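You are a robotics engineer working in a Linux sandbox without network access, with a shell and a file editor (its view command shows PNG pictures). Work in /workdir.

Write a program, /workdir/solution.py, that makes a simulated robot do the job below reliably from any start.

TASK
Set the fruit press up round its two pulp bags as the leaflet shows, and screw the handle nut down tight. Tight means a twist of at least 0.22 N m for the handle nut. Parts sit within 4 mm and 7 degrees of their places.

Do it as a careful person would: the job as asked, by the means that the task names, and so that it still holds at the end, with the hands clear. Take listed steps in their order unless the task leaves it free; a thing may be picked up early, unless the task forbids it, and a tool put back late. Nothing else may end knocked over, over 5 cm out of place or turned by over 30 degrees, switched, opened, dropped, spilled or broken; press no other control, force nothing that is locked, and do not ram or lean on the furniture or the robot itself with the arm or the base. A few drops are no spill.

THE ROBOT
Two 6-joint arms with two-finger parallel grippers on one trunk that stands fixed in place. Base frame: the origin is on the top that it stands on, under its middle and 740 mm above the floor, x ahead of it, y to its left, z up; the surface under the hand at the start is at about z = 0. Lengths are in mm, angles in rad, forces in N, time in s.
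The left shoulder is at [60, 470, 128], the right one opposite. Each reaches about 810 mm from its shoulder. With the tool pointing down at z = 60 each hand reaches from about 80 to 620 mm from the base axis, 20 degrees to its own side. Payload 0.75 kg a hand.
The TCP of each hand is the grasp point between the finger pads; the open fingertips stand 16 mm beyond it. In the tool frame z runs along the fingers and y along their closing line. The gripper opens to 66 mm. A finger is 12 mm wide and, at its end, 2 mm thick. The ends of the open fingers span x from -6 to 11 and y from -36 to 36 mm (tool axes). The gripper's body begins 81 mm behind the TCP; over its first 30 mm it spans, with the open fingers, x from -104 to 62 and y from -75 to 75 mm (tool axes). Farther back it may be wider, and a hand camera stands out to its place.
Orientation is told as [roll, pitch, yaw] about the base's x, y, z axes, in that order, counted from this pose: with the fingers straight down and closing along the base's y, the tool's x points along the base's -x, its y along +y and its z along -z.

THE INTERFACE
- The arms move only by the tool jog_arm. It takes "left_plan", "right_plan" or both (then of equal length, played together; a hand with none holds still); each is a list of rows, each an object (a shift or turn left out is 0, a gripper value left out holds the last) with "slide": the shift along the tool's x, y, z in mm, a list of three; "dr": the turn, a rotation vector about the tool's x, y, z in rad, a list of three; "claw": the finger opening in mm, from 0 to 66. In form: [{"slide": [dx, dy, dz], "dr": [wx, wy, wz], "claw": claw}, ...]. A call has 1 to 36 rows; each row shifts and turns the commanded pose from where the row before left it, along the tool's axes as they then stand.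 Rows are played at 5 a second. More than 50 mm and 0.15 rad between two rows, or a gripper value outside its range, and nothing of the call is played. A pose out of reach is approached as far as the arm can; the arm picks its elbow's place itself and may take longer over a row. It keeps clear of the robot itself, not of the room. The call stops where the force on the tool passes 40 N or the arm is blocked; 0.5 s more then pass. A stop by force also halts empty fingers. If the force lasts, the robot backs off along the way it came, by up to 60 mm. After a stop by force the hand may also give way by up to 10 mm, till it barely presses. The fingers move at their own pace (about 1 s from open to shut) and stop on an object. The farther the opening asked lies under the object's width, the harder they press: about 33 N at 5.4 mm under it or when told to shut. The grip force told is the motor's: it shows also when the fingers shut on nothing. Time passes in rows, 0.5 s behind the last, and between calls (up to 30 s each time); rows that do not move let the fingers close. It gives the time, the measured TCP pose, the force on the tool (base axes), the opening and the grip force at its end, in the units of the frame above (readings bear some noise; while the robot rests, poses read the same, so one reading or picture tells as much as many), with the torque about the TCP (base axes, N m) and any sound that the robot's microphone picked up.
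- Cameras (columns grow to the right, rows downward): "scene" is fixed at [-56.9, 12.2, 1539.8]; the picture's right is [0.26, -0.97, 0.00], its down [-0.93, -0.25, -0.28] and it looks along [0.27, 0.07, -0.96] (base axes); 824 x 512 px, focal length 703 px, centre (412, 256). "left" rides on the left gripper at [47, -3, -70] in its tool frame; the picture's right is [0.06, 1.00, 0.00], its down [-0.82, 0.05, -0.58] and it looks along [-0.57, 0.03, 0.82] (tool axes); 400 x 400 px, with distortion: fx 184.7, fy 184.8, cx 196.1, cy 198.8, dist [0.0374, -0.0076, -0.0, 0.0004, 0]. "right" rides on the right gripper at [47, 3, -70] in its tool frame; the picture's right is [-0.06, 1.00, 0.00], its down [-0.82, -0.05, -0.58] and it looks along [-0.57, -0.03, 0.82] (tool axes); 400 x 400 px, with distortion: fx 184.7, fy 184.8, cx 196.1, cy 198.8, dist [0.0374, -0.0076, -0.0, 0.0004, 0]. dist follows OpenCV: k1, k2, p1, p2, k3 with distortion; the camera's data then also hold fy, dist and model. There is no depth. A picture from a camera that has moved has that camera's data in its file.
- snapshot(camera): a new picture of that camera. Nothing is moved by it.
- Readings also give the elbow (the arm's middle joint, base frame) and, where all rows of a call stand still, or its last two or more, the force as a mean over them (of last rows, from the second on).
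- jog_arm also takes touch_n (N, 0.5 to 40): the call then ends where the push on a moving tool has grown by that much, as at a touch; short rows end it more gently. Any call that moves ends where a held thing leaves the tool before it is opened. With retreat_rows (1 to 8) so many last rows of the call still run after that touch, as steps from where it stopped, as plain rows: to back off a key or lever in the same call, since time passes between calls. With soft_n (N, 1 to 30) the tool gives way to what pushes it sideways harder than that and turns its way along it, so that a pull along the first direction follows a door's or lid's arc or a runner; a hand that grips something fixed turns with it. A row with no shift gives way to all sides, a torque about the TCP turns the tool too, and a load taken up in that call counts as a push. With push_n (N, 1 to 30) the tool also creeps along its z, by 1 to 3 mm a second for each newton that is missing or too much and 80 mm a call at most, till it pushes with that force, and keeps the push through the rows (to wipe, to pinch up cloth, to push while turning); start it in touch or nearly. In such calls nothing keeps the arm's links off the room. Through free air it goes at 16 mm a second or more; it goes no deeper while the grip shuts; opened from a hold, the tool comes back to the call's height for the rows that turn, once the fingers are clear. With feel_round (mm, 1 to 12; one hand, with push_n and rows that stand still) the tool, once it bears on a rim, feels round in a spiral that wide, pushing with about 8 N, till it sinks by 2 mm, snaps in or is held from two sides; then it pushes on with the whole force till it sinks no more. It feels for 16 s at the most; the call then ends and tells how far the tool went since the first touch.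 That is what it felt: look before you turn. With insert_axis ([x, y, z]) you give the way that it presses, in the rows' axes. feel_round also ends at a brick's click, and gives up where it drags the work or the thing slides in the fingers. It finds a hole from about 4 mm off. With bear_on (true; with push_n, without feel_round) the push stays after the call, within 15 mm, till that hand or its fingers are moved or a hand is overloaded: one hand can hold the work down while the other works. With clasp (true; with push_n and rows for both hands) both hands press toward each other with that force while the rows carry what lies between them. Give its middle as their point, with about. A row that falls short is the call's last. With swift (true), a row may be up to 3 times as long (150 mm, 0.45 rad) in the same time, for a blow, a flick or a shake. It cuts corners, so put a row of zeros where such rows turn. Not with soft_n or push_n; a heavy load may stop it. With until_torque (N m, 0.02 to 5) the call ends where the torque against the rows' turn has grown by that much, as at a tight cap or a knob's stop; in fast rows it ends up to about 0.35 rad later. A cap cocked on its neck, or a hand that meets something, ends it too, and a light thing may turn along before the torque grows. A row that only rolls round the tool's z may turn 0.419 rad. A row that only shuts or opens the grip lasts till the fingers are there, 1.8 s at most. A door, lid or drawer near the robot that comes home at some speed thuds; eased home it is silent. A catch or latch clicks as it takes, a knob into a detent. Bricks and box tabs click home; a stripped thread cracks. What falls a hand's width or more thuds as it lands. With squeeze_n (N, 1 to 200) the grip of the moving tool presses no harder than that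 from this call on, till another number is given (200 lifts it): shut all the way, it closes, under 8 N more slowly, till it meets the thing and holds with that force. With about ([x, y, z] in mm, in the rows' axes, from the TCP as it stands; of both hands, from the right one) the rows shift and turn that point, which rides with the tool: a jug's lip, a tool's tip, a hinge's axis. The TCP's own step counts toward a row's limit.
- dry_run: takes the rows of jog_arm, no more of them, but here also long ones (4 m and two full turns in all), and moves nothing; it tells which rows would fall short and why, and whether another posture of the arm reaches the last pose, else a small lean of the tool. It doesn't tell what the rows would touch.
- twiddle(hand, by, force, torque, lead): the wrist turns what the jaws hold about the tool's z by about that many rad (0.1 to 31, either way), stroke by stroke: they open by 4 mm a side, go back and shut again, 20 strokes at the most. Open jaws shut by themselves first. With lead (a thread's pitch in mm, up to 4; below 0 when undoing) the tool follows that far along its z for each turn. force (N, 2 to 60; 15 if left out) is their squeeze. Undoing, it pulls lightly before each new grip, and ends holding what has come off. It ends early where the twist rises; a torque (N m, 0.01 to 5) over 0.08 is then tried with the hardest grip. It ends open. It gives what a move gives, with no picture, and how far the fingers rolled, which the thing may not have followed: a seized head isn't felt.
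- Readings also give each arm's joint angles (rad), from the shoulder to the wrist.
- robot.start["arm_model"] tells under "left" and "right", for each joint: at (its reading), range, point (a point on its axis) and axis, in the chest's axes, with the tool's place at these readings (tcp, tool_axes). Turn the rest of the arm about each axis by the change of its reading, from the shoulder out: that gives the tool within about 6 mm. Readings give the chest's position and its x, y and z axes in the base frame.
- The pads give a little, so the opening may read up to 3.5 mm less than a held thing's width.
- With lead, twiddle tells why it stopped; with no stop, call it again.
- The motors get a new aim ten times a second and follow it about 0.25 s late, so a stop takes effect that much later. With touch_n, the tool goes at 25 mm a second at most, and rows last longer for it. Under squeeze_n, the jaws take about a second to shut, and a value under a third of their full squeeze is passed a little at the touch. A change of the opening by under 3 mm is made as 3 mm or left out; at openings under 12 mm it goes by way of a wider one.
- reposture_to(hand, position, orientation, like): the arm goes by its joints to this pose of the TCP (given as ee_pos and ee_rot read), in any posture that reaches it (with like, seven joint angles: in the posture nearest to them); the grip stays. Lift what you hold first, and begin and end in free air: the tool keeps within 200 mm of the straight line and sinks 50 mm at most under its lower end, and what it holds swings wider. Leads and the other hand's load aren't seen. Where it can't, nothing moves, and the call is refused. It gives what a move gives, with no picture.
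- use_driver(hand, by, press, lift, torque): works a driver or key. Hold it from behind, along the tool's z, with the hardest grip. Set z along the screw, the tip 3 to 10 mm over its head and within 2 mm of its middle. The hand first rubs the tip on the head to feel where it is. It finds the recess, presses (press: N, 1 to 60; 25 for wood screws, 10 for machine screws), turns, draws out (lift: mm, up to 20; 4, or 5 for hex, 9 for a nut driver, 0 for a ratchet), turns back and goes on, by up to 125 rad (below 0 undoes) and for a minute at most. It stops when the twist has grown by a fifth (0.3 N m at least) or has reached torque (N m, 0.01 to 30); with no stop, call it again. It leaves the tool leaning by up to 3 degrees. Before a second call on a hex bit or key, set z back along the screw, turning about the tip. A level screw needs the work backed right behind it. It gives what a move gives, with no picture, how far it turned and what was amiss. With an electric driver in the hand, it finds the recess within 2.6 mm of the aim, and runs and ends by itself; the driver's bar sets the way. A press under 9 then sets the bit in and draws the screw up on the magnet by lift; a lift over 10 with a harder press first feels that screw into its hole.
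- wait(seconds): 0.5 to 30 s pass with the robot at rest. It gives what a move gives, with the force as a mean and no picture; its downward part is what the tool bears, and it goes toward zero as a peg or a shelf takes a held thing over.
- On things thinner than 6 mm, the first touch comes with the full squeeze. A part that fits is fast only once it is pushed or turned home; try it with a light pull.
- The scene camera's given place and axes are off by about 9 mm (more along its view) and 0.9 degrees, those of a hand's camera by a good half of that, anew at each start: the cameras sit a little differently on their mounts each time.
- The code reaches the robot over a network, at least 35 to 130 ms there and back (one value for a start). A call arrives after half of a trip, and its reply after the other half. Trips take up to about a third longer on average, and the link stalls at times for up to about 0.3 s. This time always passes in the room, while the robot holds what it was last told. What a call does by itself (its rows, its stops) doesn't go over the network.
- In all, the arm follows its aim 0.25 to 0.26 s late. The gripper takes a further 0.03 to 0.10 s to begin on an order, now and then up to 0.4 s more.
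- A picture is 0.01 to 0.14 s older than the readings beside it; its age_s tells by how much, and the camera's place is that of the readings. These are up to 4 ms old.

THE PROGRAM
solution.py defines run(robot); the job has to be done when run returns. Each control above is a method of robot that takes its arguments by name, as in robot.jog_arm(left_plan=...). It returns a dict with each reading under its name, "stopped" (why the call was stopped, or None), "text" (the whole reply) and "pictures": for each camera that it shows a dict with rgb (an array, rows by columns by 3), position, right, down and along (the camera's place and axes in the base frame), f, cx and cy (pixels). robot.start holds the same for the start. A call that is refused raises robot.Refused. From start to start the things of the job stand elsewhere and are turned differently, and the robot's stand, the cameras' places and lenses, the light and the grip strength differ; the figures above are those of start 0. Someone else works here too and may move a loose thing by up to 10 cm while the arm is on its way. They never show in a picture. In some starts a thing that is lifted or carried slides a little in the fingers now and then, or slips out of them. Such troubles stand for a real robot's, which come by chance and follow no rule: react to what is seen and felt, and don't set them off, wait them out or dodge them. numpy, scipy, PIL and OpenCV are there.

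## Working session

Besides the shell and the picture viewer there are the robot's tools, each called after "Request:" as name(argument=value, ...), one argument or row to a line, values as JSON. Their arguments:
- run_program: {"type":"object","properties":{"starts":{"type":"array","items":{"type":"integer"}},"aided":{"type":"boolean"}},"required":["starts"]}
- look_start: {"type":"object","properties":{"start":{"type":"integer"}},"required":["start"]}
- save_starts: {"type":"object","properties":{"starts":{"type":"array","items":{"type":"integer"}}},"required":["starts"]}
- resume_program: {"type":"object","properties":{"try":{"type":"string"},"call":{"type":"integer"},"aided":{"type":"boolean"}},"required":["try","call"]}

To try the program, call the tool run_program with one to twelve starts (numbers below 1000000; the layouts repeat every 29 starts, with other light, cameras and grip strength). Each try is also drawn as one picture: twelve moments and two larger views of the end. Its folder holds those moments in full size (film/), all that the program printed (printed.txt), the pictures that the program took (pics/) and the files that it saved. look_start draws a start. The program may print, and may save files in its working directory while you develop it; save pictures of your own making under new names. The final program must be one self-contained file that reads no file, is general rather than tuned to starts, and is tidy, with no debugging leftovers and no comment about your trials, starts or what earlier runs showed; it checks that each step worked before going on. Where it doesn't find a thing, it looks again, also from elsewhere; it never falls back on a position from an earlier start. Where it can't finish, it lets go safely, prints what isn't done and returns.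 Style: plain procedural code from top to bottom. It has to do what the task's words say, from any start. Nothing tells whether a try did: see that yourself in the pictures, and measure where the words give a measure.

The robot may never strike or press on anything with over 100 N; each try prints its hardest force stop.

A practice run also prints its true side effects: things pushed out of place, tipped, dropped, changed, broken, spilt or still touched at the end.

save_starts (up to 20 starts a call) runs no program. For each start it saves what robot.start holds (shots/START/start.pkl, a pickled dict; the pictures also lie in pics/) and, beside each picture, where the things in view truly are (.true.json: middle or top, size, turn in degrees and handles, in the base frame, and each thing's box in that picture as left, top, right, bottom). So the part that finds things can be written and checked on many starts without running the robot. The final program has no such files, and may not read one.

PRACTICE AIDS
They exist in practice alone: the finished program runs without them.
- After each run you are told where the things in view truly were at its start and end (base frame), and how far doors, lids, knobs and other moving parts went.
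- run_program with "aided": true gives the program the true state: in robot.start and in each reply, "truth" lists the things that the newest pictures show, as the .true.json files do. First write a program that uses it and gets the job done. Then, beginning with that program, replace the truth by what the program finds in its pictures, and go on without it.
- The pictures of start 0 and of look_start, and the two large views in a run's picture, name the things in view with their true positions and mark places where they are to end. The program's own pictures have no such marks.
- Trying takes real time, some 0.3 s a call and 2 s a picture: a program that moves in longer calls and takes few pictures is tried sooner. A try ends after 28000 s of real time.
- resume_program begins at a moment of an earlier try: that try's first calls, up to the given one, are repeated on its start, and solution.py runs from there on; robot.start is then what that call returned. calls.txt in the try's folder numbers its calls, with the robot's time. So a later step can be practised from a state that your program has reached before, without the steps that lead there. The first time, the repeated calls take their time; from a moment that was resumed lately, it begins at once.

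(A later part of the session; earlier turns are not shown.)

View /workdir/tmp/a.png

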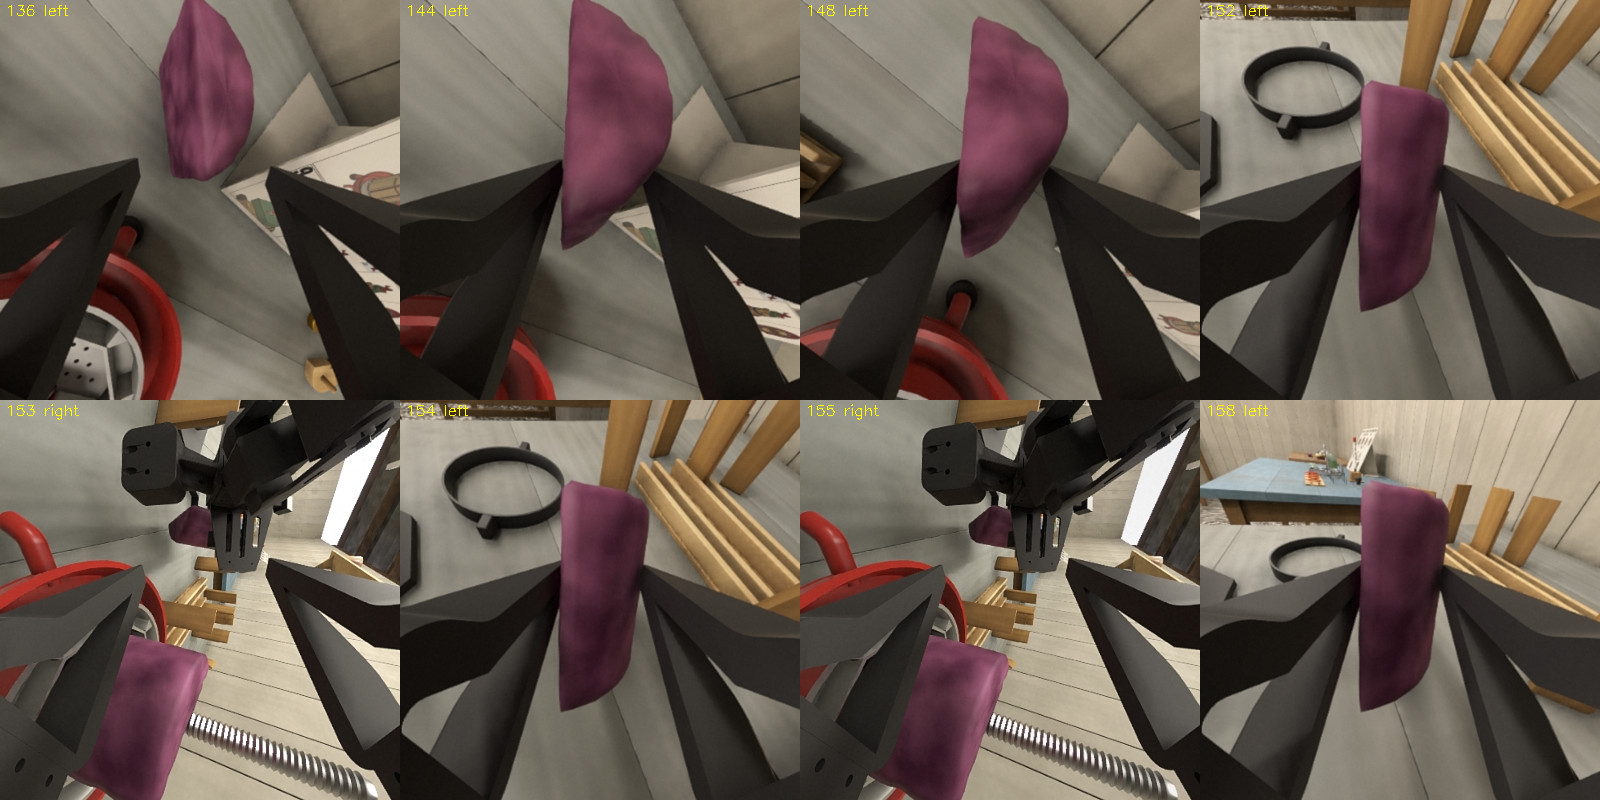

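```bash
cd /workdir && sed -n 1,330p src/80_plan.py
```

```text
# ---------------------------------------------------------------- ways to hold the things

PAD_CENTRE = np.array([4, 0, 9.0])
GAPE = 11.0
ROUND = range(0, 360, 30)

# Grips for a thing that stands: the pads' x and y, the lowest z of the fingertips, the tool's
# azimuths, the width between the pads and a price for being second best.
GRIPS = {
    "floor": [(x, y, 7.5, [azimuth], 56.5, 0) for x, azimuth in ((-5, 0), (5, 180)) for y in (-51.75, 51.75)]
             + [(0, 34, 7.5, [-90], 17, 10), (0, -34, 7.5, [90], 17, 10)],
    "bag": [(0.2 - y * y / 400, y, 73, [90, -90], 41 - y * y / 200, abs(y) / 20)
            for y in (-19, 0, 19)],
    "stave": [(-1.9, 0, 96, [90, -90], 9.2, 0), (-2.5, 0, 92, [0, 180], 42, 0.5),
              (-2.1, -12, 96, [90], 9, 3), (-2.1, 12, 96, [-90], 9, 3)],
    "hoop": [(0, y, 7.6, [0, 180], 22.7, 0) for y in (-82.15, 82.15)],
    "board": [(-5.5, y, 19, ROUND, 9.8, 0) for y in (-26, 26)],
    "block": [(x, 0, 15, [0, 180], 24, 0) for x in (-22, 0, 22)]
             + [(-28, 0, 22, [0], 24, 4), (28, 0, 22, [180], 24, 4)],
    "plate": [(0, y, 5, [90, -90], 40, abs(y) / 60) for y in (-28, -15, 0, 15, 28)],
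    "washer": [(0, 0, 2, ROUND, 41, 0)],
    "nut": [(0, 0, z, [-25, 0, 25, 155, 180, 205], 35, price) for z, price in ((14, 0), (21, 3))]}

# Where a thing can be pinched from any side: the x, y and z of the middle between the pads, the
# closing axis, turns about the thing's z that give more such places, the width and a price.
PINCHES = {
    "floor": [([0], [34], [13], X, (0, 180), 17, 5), ([77.5], [0], [18], X, range(0, 360, 45), 5, 7),
              ([0], [50.3], [5], Y, (0, 180), 59.4, 1), ([73], [0], [12], Z, ROUND, 24, 5)],
    "bag": [([0], [0], (24, 46, 68), X, [0], 41, 0), ([-0.7], (-19, 19), (24, 68), X, [0], 39, 1)],
    "stave": [([-1.5], [0], range(15, 100, 15), Y, [0], 42, 0), ([-1.9], [0], [103], X, [0], 9, 1),
              ([-0.5], (-12, 0, 12), (12, 45, 80), X, [0], 12, 1)],
    "hoop": [([0], [82.15], [9], Y, (0, 180), 22.7, 0), ([0], [82], [9], X, (0, 180), 11, 5),
             ([71.8], [0], [9], X, ROUND, 2, 4)],
    "board": [([-1.3], (-18, 18), [8], X, [0], 55, 1), ([-18], (-42, -24, 24, 42), [8], Z, [0], 15.6, 1),
              ([12], (-20, 0, 20), [8], Z, [0], 15.6, 1)],
    "block": [((-30, -12, 12, 30), [0], [17], Y, [0], 24, 0), ((-33, -12, 12, 33), [0], [17], Z, [0], 34, 1)],
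    "plate": [([0], (-38, -15, 15, 38), [11], X, [0], 40, 0), ([0], (-38, -20, 20, 38), [11], Z, [0], 22, 1)],
    "washer": [([0], [0], [5.5], X, ROUND, 41, 0), ([14], [0], [5.5], Z, ROUND, 11, 1)],
    "nut": [([0], [0], (6, 17, 28), Y, (-25, 0, 25), 35, 0), ([0], (-10, 10), [17], Z, [0], 34, 1),
            ((-28, 28), [0], [16], Y, [0], 10, 4), ((-28, 28), [0], [16], Z, [0], 10, 4)]}
CLOSING = {X: turn(Z, np.pi / 2), Y: np.eye(4), Z: turn(X, np.pi / 2)}


def grip_set(poses, holds, widths, openings, prices):
    """Grips: the tool's poses in the thing's frame before and after the fingers shut, and so on."""
    return Record(poses=poses, holds=holds, widths=widths, openings=openings, prices=prices)


def subset(grips, keep):
    return Record(**{name: values[keep] for name, values in vars(grips).items()})


def hand_fits(shape, grips):
    """Which grips keep the open hand off the thing."""
    gaps = cKDTree(shape.skin).query(apply(grips.poses, hand_centres(grips.openings)),
                                     distance_upper_bound=25)[0] - HAND[:, 3]
    return gaps.min(1) > 1


def tilt_price(tools):
    return (np.arccos(np.clip(-tools[:, Z, Z], -1, 1)) / (50 * DEG)) ** 2


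def tip_heights(tools, openings):
    """How high the lower fingertip is."""
    return apply(tools, corners((-1, 9), [0], [16]))[..., Z].min(-1) - abs(tools[..., Z, Y]) * openings / 2


def usual_grips(kind, shape):
    poses, facts = [], []
    for x, y, lowest, azimuths, width, price in GRIPS[kind]:
        for azimuth, tilt, roll in corners(azimuths, range(0, 81, 10), (0, 180)) * DEG:
            tool = leaning(azimuth, tilt, roll)
            pad = apply(tool, PAD_CENTRE)[0]
            poses.append(shift(x - pad[X], y - pad[Y], lowest - tip_heights(tool, 0)) @ tool)
            facts.append((width, price))
    poses, (widths, prices) = np.array(poses), np.transpose(facts)
    grips = grip_set(poses, poses, widths, np.minimum(widths + GAPE, WIDE_OPEN), prices + tilt_price(poses))
    return subset(grips, hand_fits(shape, grips))


def all_pinches(w, kind):
    """Tool poses in the thing's frame, widths and prices: the usual grips, and all round each pinch."""
    usual = w.grips[kind]
    poses, facts = list(usual.poses), list(zip(usual.widths, usual.prices - tilt_price(usual.poses)))
    for xs, ys, zs, axis, turns, width, price in PINCHES[kind]:
        for middle in corners(xs, ys, zs):
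            about, side, roll = corners(turns, np.arange(0, 360, 12), (0, 180)).T * DEG
            poses += list(turn(Z, about) @ shift(*middle) @ CLOSING[axis] @ turn(Y, side)
                          @ turn(Z, roll) @ shift(*-PAD_CENTRE))
            facts += [(width, price)] * len(about)
    return np.array(poses), *np.transpose(facts)


def fit_for_use(thing, grips):
    """Those grips that keep the hand off the thing; one that lies may be stood up either way round."""
    grips = subset(grips, hand_fits(thing.shape, grips))
    if thing.kind in REVERSIBLE and not standing(thing.pose):
        grips = subset(grips, np.arange(2 * len(grips.poses)) // 2)
        grips.holds[1::2] = flips(thing.shape)[1] @ grips.holds[1::2]
    return grips


def awkward_grips(w, thing, slants):
    """Grips for a thing however it lies; the fingers meet it at these slants and turn it as they shut."""
    holds, widths, prices = all_pinches(w, thing.kind)
    pinch, slant = np.indices((len(holds), len(slants))).reshape(2, -1)
    degrees = Rotation.from_matrix(slants[:, :3, :3]).magnitude()[slant] / DEG
    openings = np.minimum(widths[pinch] + GAPE + degrees / 2, WIDE_OPEN)
    tools = thing.pose @ holds[pinch] @ slants[slant]
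    rise = np.clip(apply(thing.pose, thing.shape.skin)[:, Z].min() + 1.5 - tip_heights(tools, openings), 0, None)
    holds = holds[pinch] @ shift(x=rise * tools[:, Z, X], z=rise * tools[:, Z, Z])
    grips = grip_set(inv(thing.pose) @ shift(z=rise) @ tools, holds, widths[pinch], openings,
                     prices[pinch] + tilt_price(tools) + rise / 5 + degrees / 8)
    return fit_for_use(thing, subset(grips, (rise < 7) & (tools[:, Z, Z] < 0.1)))


def grip_slants():
    """Turns of the tool away from a grip, about its pads."""
    pivots = [(Z, angle) for angle in range(8, 49, 8)] + [(X, angle) for angle in (12, 24)]
    return np.array([shift(*PAD_CENTRE) @ turn(axis, sense * angle * DEG) @ shift(*(0, aside, 0) - PAD_CENTRE)
                     for axis, angle in pivots for sense in (1, -1) for aside in (-7, 0, 7)])


def rocking_grips(bag):
    """Grips for a bag on its round back: one finger goes under its side, the other rocks it onto that one."""
    hull, poses, holds, prices = shift(-31), [], [], []
    level, lowest = hull @ turn(Z, -np.arcsin(bag.pose[Z, Y])), apply(bag.pose, bag.shape.skin)[:, Z].min()
    for side, tilt, roll in corners((1, -1), (40, 43, 46), (0, 180)):
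        rock = level @ shift(y=7 * side) @ turn(Z, -side * (90 - tilt) * DEG) @ inv(hull)
        for skew, along, _ in corners(range(-30, 31, 10), (-10, 0, 10), [0]):
            hold = (shift(0.2, 0, 46 + along) @ turn(X, (skew - 90 * side) * DEG)
                    @ turn(Z, (90 + roll) * DEG) @ shift(*-PAD_CENTRE))
            tool = bag.pose @ rock @ hold
            hold = hold @ shift(z=(lowest + 1 - tip_heights(tool, WIDE_OPEN)) / tool[Z, Z])
            poses.append(rock @ hold)
            holds.append(hold)
            prices.append(abs(tilt - 42) / 4 + (skew / 15) ** 2 + abs(along) / 10)
    widths = np.full(len(poses), 41.0)
    return fit_for_use(bag, grip_set(np.array(poses), np.array(holds), widths,
                                     np.full_like(widths, WIDE_OPEN), np.array(prices)))


# ---------------------------------------------------------------- planning

STANDOFF, LIFT = 70.0, 38.0
OVER_TABLE = np.array([45, 28, 0])

# In the leaflet's order. For each kind: its offset from the spindle and height over the tray, the
# turns about the spindle that give its places, and the stations on the way there, each as the
# distance outward from the place, the height above it and the outward lean in degrees. The first
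# two are clear of the press; at the last the fingers open. A board goes in aslant, so that its rim
# spreads the staves; the hoop is let go once it is round their tips.
STEPS = {kind: Record(offset=offset, turns=turns, stations=stations)
         for kind, offset, turns, stations in (
    ("floor", (0, 0, 1.2), [0], [(0, 216, 0), (0, 11, 0), (0, 0, 0)]),
    ("bag", (31.5, 0, 7), [0, 180], [(30, 39, 0), (0, 20, 0), (0, 0, 0)]),
    ("stave", (66.5, 0, 7.2), range(0, 360, 45), [(28, 33, 0), (0, 21, 0), (0, 0, 0)]),
    ("hoop", (0, 0, 101.6), [0], [(0, 118, 0), (0, 31, 0), (0, 19.5, 0)]),
    ("board", (29.5, 0, 99.3), [0, 180],
     [(20, 55, 20), (-2.4, 42, 20), (-2.4, 14, 20), (0.7, 18, 0), (0, 0, 0)]),
    ("block", (0, 26, 115), [0, 180], [(18, 42, 0), (0, 28, 0), (0, 0, 0)]),
    ("plate", (0, 0, 149.1), [0], [(0, 70, 0), (0, 59, 0), (0, 0, 0)]),
    ("washer", (0, 0, 171), [0], [(0, 48, 0), (0, 37, 0), (0, 0, 0)]),
    ("nut", (0, 0, 194.6), [0], [(0, 26, 0), (0, 14, 0), (0, 0, 0)]))}


def next_kind(w):
    """The first kind in the leaflet's order that is not all in place."""
    for kind in STEPS:
        if sum(thing.placed for thing in of_kind(w, kind)) < KINDS[kind].count:
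            return kind
    return None


def loose_things(w):
    return [thing for thing in w.things if thing.kind in STEPS and not thing.placed]


def free_places(w, kind):
    """The places still open to this kind; each is a list of poses that look alike."""
    step, alike = STEPS[kind], np.arange(0, 360, max(KINDS[kind].period, 60)) * DEG
    if kind == "nut":
        alike = np.arange(0, 360, 30) * DEG
    places = [w.tray @ turn(Z, angle * DEG) @ shift(*step.offset) @ turn(Z, alike)
              for angle in step.turns]
    taken = [thing.pose[:3, 3] for thing in of_kind(w, kind) if thing.placed]
    return [place for place in places if all(norm(place[0, :3, 3] - spot) > 15 for spot in taken)]


def sits_in(thing, seat, leeway=1.0):
    """Whether the thing is within the allowed 4 mm and 7 degrees of a seat, times the leeway."""
    offset = inv(seat) @ thing.pose
    if thing.kind in ("washer", "nut"):
        offset = offset @ turn(Z, -heading(offset))
    error = pose_step(offset)
    return norm(error[:3]) < 4 * leeway and norm(error[3:]) < 7 * DEG * leeway


def stations_to(w, kind, seat):
    """Where a thing pauses on its way to a seat in the press."""
    outward = unit((seat - w.tray)[:2, 3])
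    return np.array([shift(*(out * outward), up) @ seat @ turn(Y, lean * DEG)
                     for out, up, lean in STEPS[kind].stations])


def on_spindle(w, thing):
    """Whether the spindle passes through the thing."""
    spindle = apply(inv(thing.pose) @ w.tray, corners([0], [0], range(8, 205, 4)))
    inside = ((spindle > thing.shape.low) & (spindle < thing.shape.high)).all(1)
    return not any(STEPS[thing.kind].offset[:2]) and inside.any()


def way_out(w, thing):
    """The shift that takes a thing clear of all round it with the least scraping."""
    if standing(thing.pose):
        return shift(z=LIFT)
    skin = some_points(thing.shape, thing.pose, 300)
    if on_spindle(w, thing):
        return shift(z=w.tray[Z, 3] + 222 - skin[:, Z].min())
    ways = unit(np.vstack([(0, 0, 1), circle(1, 0.15, 8), circle(1, 1.2, 8)]))
    ways = np.vstack([length * ways for length in (LIFT, 70, 110)])
    gaps = make_room(w, [thing]).query(skin + np.linspace(0, ways, 13)[1:, :, None],
                                       distance_upper_bound=12)[0]
    lengths = norm(ways, axis=1)
    prices = ((gaps < 2.5).mean((0, 2)) * lengths * 4 + 0.5 * np.clip(12 - gaps[-1].min(1), 0, None)
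              + lengths / 25 + norm(ways[:, :2], axis=1) / 20)
    return shift(*ways[prices.argmin()])


def strain(joints):
    """A price for postures near the ends of the joints' ranges; infinite beyond them."""
    slack = np.minimum(joints - JOINT_LOW, JOINT_HIGH - joints)
    return np.nan_to_num((3 * np.clip(1 - slack / 0.3, 0, 1) ** 2).sum(-1), nan=np.inf)


def rate(room, arm, tools, openings, kind):
    """A price for each row of tool poses that a hand with such a thing is to pass through."""
    joints = reach(arm, tools)
    prices = (strain(joints) + burden(arm, joints, kind)).max(1)
    prices[~(abs(np.diff(joints, axis=1)).max((1, 2)) < 1.2)] = np.inf
    gaps = np.full(len(tools), FAR)
    for k in range(tools.shape[1]):
        alive = np.flatnonzero(np.isfinite(prices))
        for first in range(0, len(alive), 500):
            rows = alive[first:first + 500]
            gaps[rows] = np.minimum(gaps[rows], clearance(
                room, arm, joints[rows, k], openings[rows], far=14))
        prices[gaps < 0.5] = np.inf
    marks = np.array([(0, 0, 0), (40, 0, -100.0)])
    for failure in arm.failures:
        apart = norm(apply(tools, marks) - apply(failure, marks), axis=(2, 3)).min(1)
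        prices += 5 * np.exp(-(apart / 50) ** 2)
    return prices + 6 * np.clip(1 - gaps / 14, 0, 1) ** 3


def pick_tools(pose, grips, lift=shift(z=LIFT)):
    """For each grip, the tool's way: looking, nearing, gripping and lifting."""
    tools = pose @ grips
    return np.stack([tools @ shift(z=-STANDOFF), tools @ shift(z=-25), tools, lift @ tools], -3)


def put_tools(stations, holds):
    """For each grip, the tool's way: through the stations and back from the last."""
    poses = [stations[0], (stations[0] + stations[1]) / 2, *stations[1:]]
    return np.stack([pose @ holds for pose in poses]
                    + [poses[-1] @ holds @ shift(z=-back) for back in (20, 55)], -3)


def pick_prices(w, thing, grips):
    """The price of picking the thing up, for each arm and grip."""
    room, tools = make_room(w, [thing]), pick_tools(thing.pose, grips.poses, way_out(w, thing))
    return grips.prices + [rate(room, arm, tools, grips.openings, thing.kind) for arm in w.arms]


def put_prices(w, room, kind, place, grips):
    """The price of putting a thing in this place, for each of its seats, each arm and each grip."""
    return np.array([[rate(room, arm, put_tools(stations_to(w, kind, seat), grips.holds),
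                           np.minimum(grips.widths + GAPE, WIDE_OPEN), kind)
                      for arm in w.arms] for seat in place])


def cheapest(prices, count=1):
    """The indices of the lowest finite prices."""
    order = np.argsort(prices, axis=None)[:count]
    return [np.unravel_index(k, prices.shape) for k in order if np.isfinite(prices.flat[k])]


def make_move(w, thing, grips, arm, grip, seat, stations, goal):
    """A move of a thing by an arm. Its goal is the "press", the "table" or the other "hand"."""
    return Record(thing=thing, arm=w.arms[arm], grip=grips.poses[grip], hold=grips.holds[grip],
                  width=grips.widths[grip], opening=grips.openings[grip], lift=way_out(w, thing),
                  seat=seat, stations=stations, goal=goal, usual=grips is w.grips[thing.kind])


def move_to_press(w, thing, grips, place, prices):
    """The move with the lowest of these prices, which go by seat, arm and grip; or None."""
    for seat, arm, grip in cheapest(prices):
        return make_move(w, thing, grips, arm, grip, place[seat],
                         stations_to(w, thing.kind, place[seat]), "press")
    return None


def free_spots(shape, stance, room):
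    """Poses in which a thing could rest on the open table, and a price for each."""
    spots = corners(np.arange(130, 650, 25), np.arange(-400, 401, 25), [15])
    reach_out = norm(apply(stance, shape.skin)[:, :2], axis=1).max()
    gaps = np.min([room.query(spots + (0, 0, up), distance_upper_bound=250)[0]
                   for up in (0, 50, 100)], 0) - reach_out
    spots, gaps = spots[gaps > 18], gaps[gaps > 18]
    poses = shift(*spots.T[:2])[:, None] @ turn(Z, np.arange(0, 360, 20) * DEG) @ stance
    return poses.reshape(-1, 4, 4), np.repeat(3 * np.clip(1 - gaps / 80, 0, 1) ** 2, poses.shape[1])


def move_to_table(w, thing, grips, firsts, seconds=None, stance=np.eye(4)):
    """A move to a spot on the table, in this stance, or None.

    firsts are the prices of taking the thing now, by arm and grip. If it is to be taken up again,
    seconds are the prices of going on with each of the usual grips.
    """
    room = make_room(w, [thing])
    spots, crowding = free_spots(thing.shape, stance, room)
    lowest = (apply(stance @ grips.holds, hand_centres(grips.openings))[..., Z] - HAND[:, 3]).min(1)
    legs = [(grips, np.where(lowest > -2, firsts + tilt_price(stance @ grips.holds), np.inf))]
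    if seconds is not None:
        legs.append((w.grips[thing.kind], seconds))
    hope, tables = crowding + norm((spots - thing.pose)[:, :3, 3], axis=1) / 400, []
    for held, prices in legs:
```

```bash
cd /workdir && sed -n 330,567p src/80_plan.py
```

```text
    for held, prices in legs:
        options = cheapest(prices, 16)
        totals = np.reshape([prices[arm, grip] + sum(
            strain(reach(w.arms[arm], spots @ held.holds[grip] @ shift(z=-back))) for back in (0, STANDOFF))
            for arm, grip in options], (len(options), len(spots)))
        tables.append((held, prices, options, totals))
        hope = hope + totals.min(0, initial=np.inf)
    best, move = np.inf, None
    for (spot,) in cheapest(hope + np.random.default_rng(0).uniform(0, 1, len(hope)), 120):
        price, choices = crowding[spot], []
        for held, prices, options, totals in tables:
            arm, grip = options[totals[:, spot].argmin()]
            price += prices[arm, grip] + rate(room, w.arms[arm], pick_tools(
                spots[spot], held.holds[[grip]]), held.openings[[grip]], thing.kind)[0]
            choices.append((arm, grip))
        if price < best:
            best, move = price, (*choices[0], spots[spot], shift(z=OVER_TABLE) @ spots[spot])
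    return move and make_move(w, thing, grips, *move, "table")


def meeting_poses(thing, room):
    """Poses of all kinds in the open air between the arms, and a price for each."""
    random = np.random.default_rng(0)
    middles = random.uniform((150, -180, 130), (520, 180, 380), (20000, 3))
    middles = middles[room.query(middles)[0] > thing.shape.radius + 40]
    poses = shift(*middles.T)
    poses[:, :3, :3] = Rotation.from_quat(random.normal(size=(len(poses), 4))).as_matrix()
    return poses @ shift(*-thing.shape.middle), middles[:, Z] / 100


def move_to_hand(w, thing, grips, firsts, seconds):
    """A move that hands the thing to the other hand, which takes it with a usual grip; or None."""
    room, usual, backs = make_room(w, [thing]), w.grips[thing.kind], shift(z=[0, -25, -STANDOFF])
    meetings, heights = meeting_poses(thing, room)
    pairs = np.full(firsts.shape + usual.prices.shape, np.inf)
    for arm, grip in cheapest(firsts, 60):
        hand = apply(grips.holds[grip] @ backs[:2], hand_centres(grips.widths[grip] + GAPE))
        giver, free = cKDTree(ball_skin(hand, HAND[:, 3])), np.isfinite(seconds[1 - arm])
        gaps = (giver.query(apply(usual.poses[free], hand_centres(usual.openings[free])),
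                            distance_upper_bound=45)[0] - HAND[:, 3]).min(1, initial=20)
        pairs[arm, grip, free] = (firsts[arm, grip] + seconds[1 - arm, free]
                                  + np.where(gaps > 4, 60 / (gaps + 2).clip(1), np.inf))
    best, move = np.inf, None
    for arm, grip, take in cheapest(pairs + np.random.default_rng(0).uniform(0, 1.5, pairs.shape), 30):
        giver, taker = w.arms[arm], w.arms[1 - arm]
        gives, takes = grips.holds[grip] @ backs, usual.poses[take] @ backs
        hope = heights + strain(reach(giver, meetings @ gives[0])) + strain(reach(taker, meetings @ takes[0]))
        for (k,) in cheapest(hope, 6):
            price = pairs[arm, grip, take] + heights[k] + rate(
                room, giver, (meetings[k] @ gives)[None], grips.openings[[grip]], thing.kind)[0] + rate(
                room, taker, (meetings[k] @ takes)[None], usual.openings[[take]], thing.kind)[0]
            if price < best:
                best, move = price, make_move(w, thing, grips, arm, grip, meetings[k], None, "hand")
                move.onward = make_move(w, thing, usual, 1 - arm, take, None, None, None)
    return move


def onward_prices(w, thing):
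    """The price of going on with each arm and usual grip, once the thing has been set right."""
    usual = w.grips[thing.kind]
    if thing.kind != next_kind(w):
        return np.array([usual.prices, usual.prices])
    room = make_room(w, [thing])
    return usual.prices + np.min([put_prices(w, room, thing.kind, place, usual).min(0)
                                  for place in free_places(w, thing.kind)], 0)


def plan_with(w, thing, grips, firsts, to_press):
    """A move with one of these grips: into the press, else upright onto the table, else to the other hand."""
    best = np.argsort(firsts.min(0))[:400]
    best = best[np.isfinite(firsts.min(0)[best])]
    if not len(best):
        return None
    grips, firsts = subset(grips, best), firsts[:, best]
    if to_press and thing.kind == next_kind(w):
        room, places = make_room(w, [thing]), free_places(w, thing.kind)
        prices = np.array([firsts + put_prices(w, room, thing.kind, place, grips) for place in places])
        for place, *_ in cheapest(prices):
            return move_to_press(w, thing, grips, places[place], prices[place])
    seconds = onward_prices(w, thing)
    return (move_to_table(w, thing, grips, firsts, seconds)
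            or move_to_hand(w, thing, grips, firsts, seconds))


def plan_awkward(w, thing):
    """A move for a thing that has fallen, or that no usual grip can take; or None."""
    for slants in (np.eye(4)[None], grip_slants()):
        on_its_back = thing.kind == "bag" and thing.pose[Z, X] < -0.95 and len(slants) > 1
        grips = rocking_grips(thing) if on_its_back else awkward_grips(w, thing, slants)
        move = len(grips.poses) and plan_with(w, thing, grips, pick_prices(w, thing, grips), True)
        if move:
            return move
    return None


def plan_held(w, arm, to_press):
    """A move for the thing that the arm holds; if there is no better one, it is laid down as it lay."""
    thing, hold, width = arm.load, inv(arm.grip)[None], np.array([arm.held_width + 2])
    grips = grip_set(hold, hold, width, np.minimum(width + GAPE, WIDE_OPEN), np.zeros(1))
    firsts = np.array([[0 if item is arm else np.inf] for item in w.arms])
    stance = arm.stance @ shift(*-thing.shape.middle)
    stance = shift(z=-apply(stance, thing.shape.skin)[:, Z].min()) @ stance
    return (plan_with(w, thing, grips, firsts, to_press)
            or move_to_table(w, thing, grips, firsts, None, stance))


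def plan_standing(w, things):
    """A move for one of these standing things of a kind: into the press, or to a new grip; or None."""
    kind = things[0].kind
    places, usual = free_places(w, kind), w.grips[kind]
    picks = [pick_prices(w, thing, usual) for thing in things]
    room = make_room(w, [thing for thing in things if kind != "stave"])
    puts = [put_prices(w, room, kind, place, usual) for place in places]
    direct = np.array([[(pick + put).min() for put in puts] for pick in picks])
    indirect = np.array([[pick.min() + (put + usual.prices).min() + 5 + 10 * thing.regrips for put in puts]
                         for thing, pick in zip(things, picks)])
    pairs = list(zip(*linear_sum_assignment(np.minimum(np.minimum(direct, indirect), 100))))
    moves = [(direct[i, j], move_to_press(w, things[i], usual, places[j], picks[i] + puts[j]))
             for i, j in pairs if direct[i, j] <= indirect[i, j] and np.isfinite(direct[i, j])]
    if moves:
        return min(moves, key=lambda item: item[0] - item[1].width / 10)[1]
    for i, j in sorted(pairs, key=lambda pair: indirect[pair]):
        move = move_to_table(w, things[i], usual, picks[i], puts[j].min(0) + usual.prices)
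        if move:
            return move
    return None


def with_things(w, things):
    return Record(**{**vars(w), "things": things})


def plan_fetch(w):
    """A move that fetches a later part which the growing press would put out of reach, or None."""
    for thing in loose_things(w):
        if next_kind(w) not in ("bag", "stave") or thing.kind in ("bag", "stave") or thing.regrips > 1:
            continue
        earlier, usual = list(STEPS)[:list(STEPS).index(thing.kind)], w.grips[thing.kind]
        coming = [make_thing(w, part, place[0]) for part in earlier for place in free_places(w, part)]
        staying = [item for item in w.things if item.placed or item.kind not in earlier]
        later = pick_prices(with_things(w, staying + coming), thing, usual).min()
        if later < 13:
            continue
        now, crowded, move = pick_prices(w, thing, usual), with_things(w, w.things + coming), None
        if now.min() < later - 4:
            move = move_to_table(crowded, thing, usual, now, onward_prices(w, thing))
        elif np.isinf(later):
            move = plan_awkward(w, thing)
        if move:
            return move
    return None


def plan_move(w):
    """The next move: for what is in a hand, else for what has fallen, else for the leaflet's next part."""
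    for arm in w.arms:
        if arm.load:
            return plan_held(w, arm, True)
    due = [thing for thing in loose_things(w) if thing.kind == next_kind(w)]
    fallen = [thing for thing in loose_things(w) if not standing(thing.pose)]
    ready = [thing for thing in due if standing(thing.pose)]
    for thing in sorted(fallen, key=lambda thing: -middle_of(thing)[Z]):
        move = plan_awkward(w, thing)
        if move:
            return move
    move = plan_fetch(w) or ready and plan_standing(w, ready)
    for thing in sorted(ready, key=lambda thing: thing.regrips):
        move = move or plan_awkward(w, thing)
    return move or None


# ---------------------------------------------------------------- choosing where to look from

def holder_postures(move):
    """The postures that the working arm passes through as it picks the thing up and puts it down."""
    tools = [[move.arm.tool] if move.thing.held else pick_tools(move.thing.pose, move.grip, move.lift)]
    if move.goal == "hand":
        return solve_joints(move.arm, np.vstack(tools + [[move.seat @ move.hold]]))
    return solve_joints(move.arm, np.vstack(tools + [put_tools(move.stations, move.hold)]))


def cameras_on(arm, target, distances, tilts):
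    """Postures from which the arm's camera has the target in its picture, above the fingers."""
    azimuth, tilt, roll, distance = np.array([(a * DEG, t * DEG, r * DEG, d) for a in range(0, 360, 20)
                                              for t in tilts for r in (0, 90, 180, 270)
                                              for d in distances]).T
    joints = reach(arm, shift(*target) @ leaning(azimuth, tilt, roll)
                   @ shift(*(np.outer((0.26, 0, -0.97), distance) - arm.mount[:3, 3:])))
    return joints[strain(joints) < 2.5]


def visible_share(w, arms, points, scene):
    """How many of the points the first arm's camera would see, with the arms standing so."""
    view = Record(arm=arms[0], lens=arms[0].lens,
                  pose=tool_pose(arms[0], arms[0].joints) @ arms[0].mount)
    view.near = robot_depth(Record(arms=arms), view, (400, 400))
    points = apply(inv(view.pose), points)
    return (in_sight(view, points)[1] & ~hidden(view, points, scene)).mean()


def posed(arm, joints, opening):
    return Record(**{**vars(arm), "joints": joints, "opening": opening})


def plan_view(w, arm, other, room, scene, points, taken, lowest=0):
    """A posture from which the arm's camera sees the points well, and not from the places taken."""
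    target = points.mean(0)
    joints = np.vstack([arm.joints, cameras_on(arm, target, (170, 220, 280, 350), (25, 42, 58, 72))])
    tools = tool_pose(arm, joints)
    rays = target - (tools @ arm.mount)[:, :3, 3]
    squash = (1, 1, 0.5)
    cosines = unit(rays * squash) @ unit((target - np.reshape(taken, (-1, 3))) * squash).T
    sameness = np.where(cosines < 0.97, np.abs(cosines) ** (2 * len(taken)), np.inf).sum(1)
    gaps = clearance(room, arm, joints, WIDE_OPEN, far=45)
    open_air = (gaps > 20) & (tools[:, Z, 3] > lowest) & (tools[:, X, 3] > 70)
    prices = (strain(joints) + norm(rays, axis=1) / 90 + 2.5 * sameness
              + np.where(open_air, (45 - gaps) / 20, np.inf)
              + np.sqrt(norm((joints - arm.joints) * JOINT_LEVERS, axis=1) / 700))
    best, choice = np.inf, None
    for (k,) in cheapest(prices, 60):
        if prices[k] < best:
            share = visible_share(w, [posed(arm, joints[k], WIDE_OPEN), other], points, scene)
            if prices[k] + 7 * (1 - share) < best and share > 0.1:
                best, choice = prices[k] + 7 * (1 - share), joints[k]
    return choice


def plan_watch(w, move):
    """A posture from which the free hand's camera sees the thing arrive, from another side."""
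    skin = some_points(move.thing.shape, np.eye(4))
    postures = holder_postures(move)
    holder = posed(move.arm, solve_joints(move.arm, move.stations[1] @ move.hold), move.width)
    room = make_room(w, extra=[arm_skin(holder, postures, move.opening), apply(move.thing.pose, skin),
                               *apply(move.stations, skin)])
    return plan_view(w, other_arm(w, move.arm), holder, room,
                     [thing for thing in w.things if thing is not move.thing],
                     apply(move.stations[[0, 1, 1]], skin).reshape(-1, 3),
                     [(tool_pose(holder, holder.joints) @ holder.mount)[:3, 3]])
```

```bash
cd /workdir && grep -E "RECHECK|SEEK|MOVE|RECOVER|locate|fingers|seek_load" runs/026_start99/trace.txt | cut -c1-210 | head -64
```

```text
[53 129] RECOVER None None
[53 129] ==== MOVE 1 floor left press usual tilt 30/30 w 56 from [266. 354.  12.] to [399. 104.  50.] lift [ 0.  0. 38.] cpu 43
[56 170] locate (0.4 -1.0 2.0 | -0.1 -0.0 -0.0) merit 0.85
[59 174] fingers left 0 -> 57.7
[61 182] RECOVER [358.15 215.7  317.32] Mishap: a floor slipped out of the left hand.
[78 232] RECHECK stave 0.71 at [395. 368.  60.] up [-0. -0.  1.] gone
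[78 232] SEEK floor 7 views 1 spots: floor 0.24 at [787.  10.  25.] up [0.13 0.11 0.99] cpu 51
[78 232] SEEK stave 7 views 1 spots: stave 0.41 at [501. 343.  32.] up [ 0.77 -0.63 -0.02] cpu 61
[88 276] SEEK floor 4 views 1 spots: floor 0.22 at [709. -18. 193.] up [0.56 0.66 0.49] cpu 64
[106 330] SEEK stave 7 views 1 spots: stave 0.44 at [500. 374.  25.] up [ 0.12 -0.99 -0.05] cpu 67
[106 330] SEEK floor 7 views 1 spots: floor 0.22 at [774. 399.  30.] up [ 0.17 -0.16 -0.97] cpu 72
[120 379] SEEK floor 7 views 1 spots: floor 0.19 at [784. 422.  69.] up [-0.4   0.64  0.65] cpu 76
[120 379] SEEK floor 7 views 1 spots: floor 0.19 at [ 565. -106.   12.] up [ 0. -0.  1.] cpu 81
[135 431] SEEK floor 7 views 1 spots: floor 0.19 at [ 627. -102.  104.] up [ 0.57 -0.82  0.02] cpu 86
[183 583] RECHECK stave 0.64 at [396. 571.  60.] up [-0. -0.  1.] gone
[183 583] RECHECK stave 0.44 at [500. 374.  25.] up [ 0.12 -0.99 -0.05] doubted
[183 583] SEEK floor 20 views 15 spots: floor 0.84 at [348. 342.  12.] up [-0. -0. -1.] cpu 107
[183 583] SEEK stave 20 views 15 spots: stave 0.78 at [380. 510.   7.] up [-1.   -0.05  0.  ] cpu 130
[200 664] SEEK stave 7 views 1 spots: stave 0.36 at [506. 411.  40.] up [-0.25 -0.97 -0.02] cpu 135
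[219 723] SEEK floor 7 views 1 spots: floor 0.53 at [348. 342.  14.] up [-0.    0.02 -1.  ] cpu 141
[234 767] SEEK stave 7 views 1 spots: stave 0.79 at [380. 510.   7.] up [-1.   -0.07  0.  ] cpu 144
[234 767] ==== MOVE 2 stave left table AWKWARD slant 0 tilt 53/40 w 9 from [506. 411.  40.] to [155. 275.   0.] lift [ 0.  0. 38.] cpu 145
[236 776] RECOVER [515.75 515.31  89.35] Mishap: a stave is no longer as it was.
[250 806] RECHECK stave 0.36 at [506. 411.  40.] up [-0.25 -0.97 -0.02] doubted
[250 806] RECHECK floor 0.53 at [348. 342.  14.] up [-0.    0.02 -1.  ] doubted
[250 806] RECHECK stave 0.79 at [380. 510.   7.] up [-1.   -0.07  0.  ] doubted
[264 837] SEEK stave 7 views 1 spots: stave 0.33 at [504. 412.  41.] up [-0.19  0.98  0.  ] cpu 151
[281 896] SEEK floor 7 views 1 spots: floor 0.57 at [348. 341.  13.] up [ 0.01 -0.01 -1.  ] cpu 157
[295 940] SEEK stave 7 views 1 spots: stave 0.78 at [380. 509.   7.] up [-1.   -0.09 -0.  ] cpu 160
[295 940] ==== MOVE 3 stave left table AWKWARD slant 0 tilt 32/60 w 9 from [504. 412.  41.] to [155. 275.   0.] lift [ 0.  0. 38.] cpu 160
[297 946] locate (-6.4 -1.2 1.4 | -0.5 2.7 -0.0) merit 0.30
[302 952] fingers left 0 -> 0.0
[303 954] fingers left 20.2 -> 19.9
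[304 956] RECOVER [512.47 337.67  98.31] Mishap: the grip on a stave missed.
[320 1009] RECHECK stave 0.30 at [501. 411.  41.] up [-0.19  0.98  0.  ] doubted
[320 1009] RECHECK floor 0.57 at [348. 341.  13.] up [ 0.01 -0.01 -1.  ] doubted
[320 1009] RECHECK stave 0.78 at [380. 509.   7.] up [-1.   -0.09 -0.  ] doubted
[336 1052] SEEK stave 7 views 1 spots: stave 0.41 at [500. 400.  26.] up [-0.07  1.    0.03] cpu 167
[354 1110] SEEK floor 7 views 1 spots: floor 0.58 at [348. 342.  14.] up [ 0.02 -0.02 -1.  ] cpu 174
[368 1152] SEEK stave 7 views 1 spots: stave 0.83 at [380. 510.   7.] up [-1.   -0.07  0.  ] cpu 176
[368 1152] ==== MOVE 4 stave left table AWKWARD slant 0 tilt 52/36 w 12 from [500. 400.  26.] to [155. 275.   0.] lift [ 0.  0. 38.] cpu 177
[370 1160] locate (1.5 -0.4 4.4 | 0.1 -0.2 -0.3) merit 0.23
[379 1170] fingers left 0 -> 0.0
[380 1172] fingers left 23.0 -> 21.4
[381 1174] RECOVER [490.07 477.26  56.71] Mishap: the grip on a stave missed.
[382 1175] fingers left 34.0 -> 33.9
[397 1216] RECHECK stave 0.23 at [499. 405.  26.] up [-0.08  1.    0.03] doubted
[397 1216] RECHECK floor 0.58 at [348. 342.  14.] up [ 0.02 -0.02 -1.  ] doubted
[397 1216] RECHECK stave 0.83 at [380. 510.   7.] up [-1.   -0.07  0.  ] doubted
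[412 1253] SEEK stave 7 views 1 spots: stave 0.34 at [449. 374.  26.] up [ 0.44  0.9  -0.01] cpu 185
[430 1311] SEEK floor 7 views 1 spots: floor 0.50 at [347. 342.  13.] up [ 0.01 -0.01 -1.  ] cpu 191
[444 1349] SEEK stave 7 views 1 spots: stave 0.81 at [379. 509.   7.] up [-1.   -0.07  0.  ] cpu 194
[444 1349] ==== MOVE 5 stave left table AWKWARD slant 24 tilt 45/60 w 42 from [449. 374.  26.] to [155. 275.   0.] lift [ 0.  0. 38.] cpu 196
[446 1358] locate (-0.2 -1.9 -1.5 | 0.0 -0.4 -0.1) merit 0.45
[450 1364] RECOVER [458.67 405.78  43.47] Mishap: the left arm was stopped in row 1 (left hand): the held thing 
[451 1365] fingers left 20 -> 19.9
[467 1407] RECHECK stave 0.45 at [449. 373.  24.] up [ 0.44  0.9  -0.01] doubted
[467 1407] RECHECK floor 0.50 at [347. 342.  13.] up [ 0.01 -0.01 -1.  ] doubted
[467 1407] RECHECK stave 0.81 at [379. 509.   7.] up [-1.   -0.07  0.  ] doubted
[484 1453] SEEK stave 7 views 1 spots: stave 0.50 at [514. 373.  17.] up [-0.85 -0.51 -0.09] cpu 203
[503 1515] SEEK floor 7 views 1 spots: floor 0.54 at [348. 342.  15.] up [-0.01 -0.03 -1.  ] cpu 209
[517 1550] SEEK stave 7 views 1 spots: stave 0.81 at [379. 510.   7.] up [-1.   -0.07  0.  ] cpu 212
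[517 1550] ==== MOVE 6 stave left hand AWKWARD slant 24 tilt 22/46 w 42 from [514. 373.  17.] to [253. -97. 118.] lift [-45.   0.  54.] cpu 215
[519 1562] locate (-0.6 1.8 1.2 | -0.6 -0.3 -0.1) merit 0.33
```

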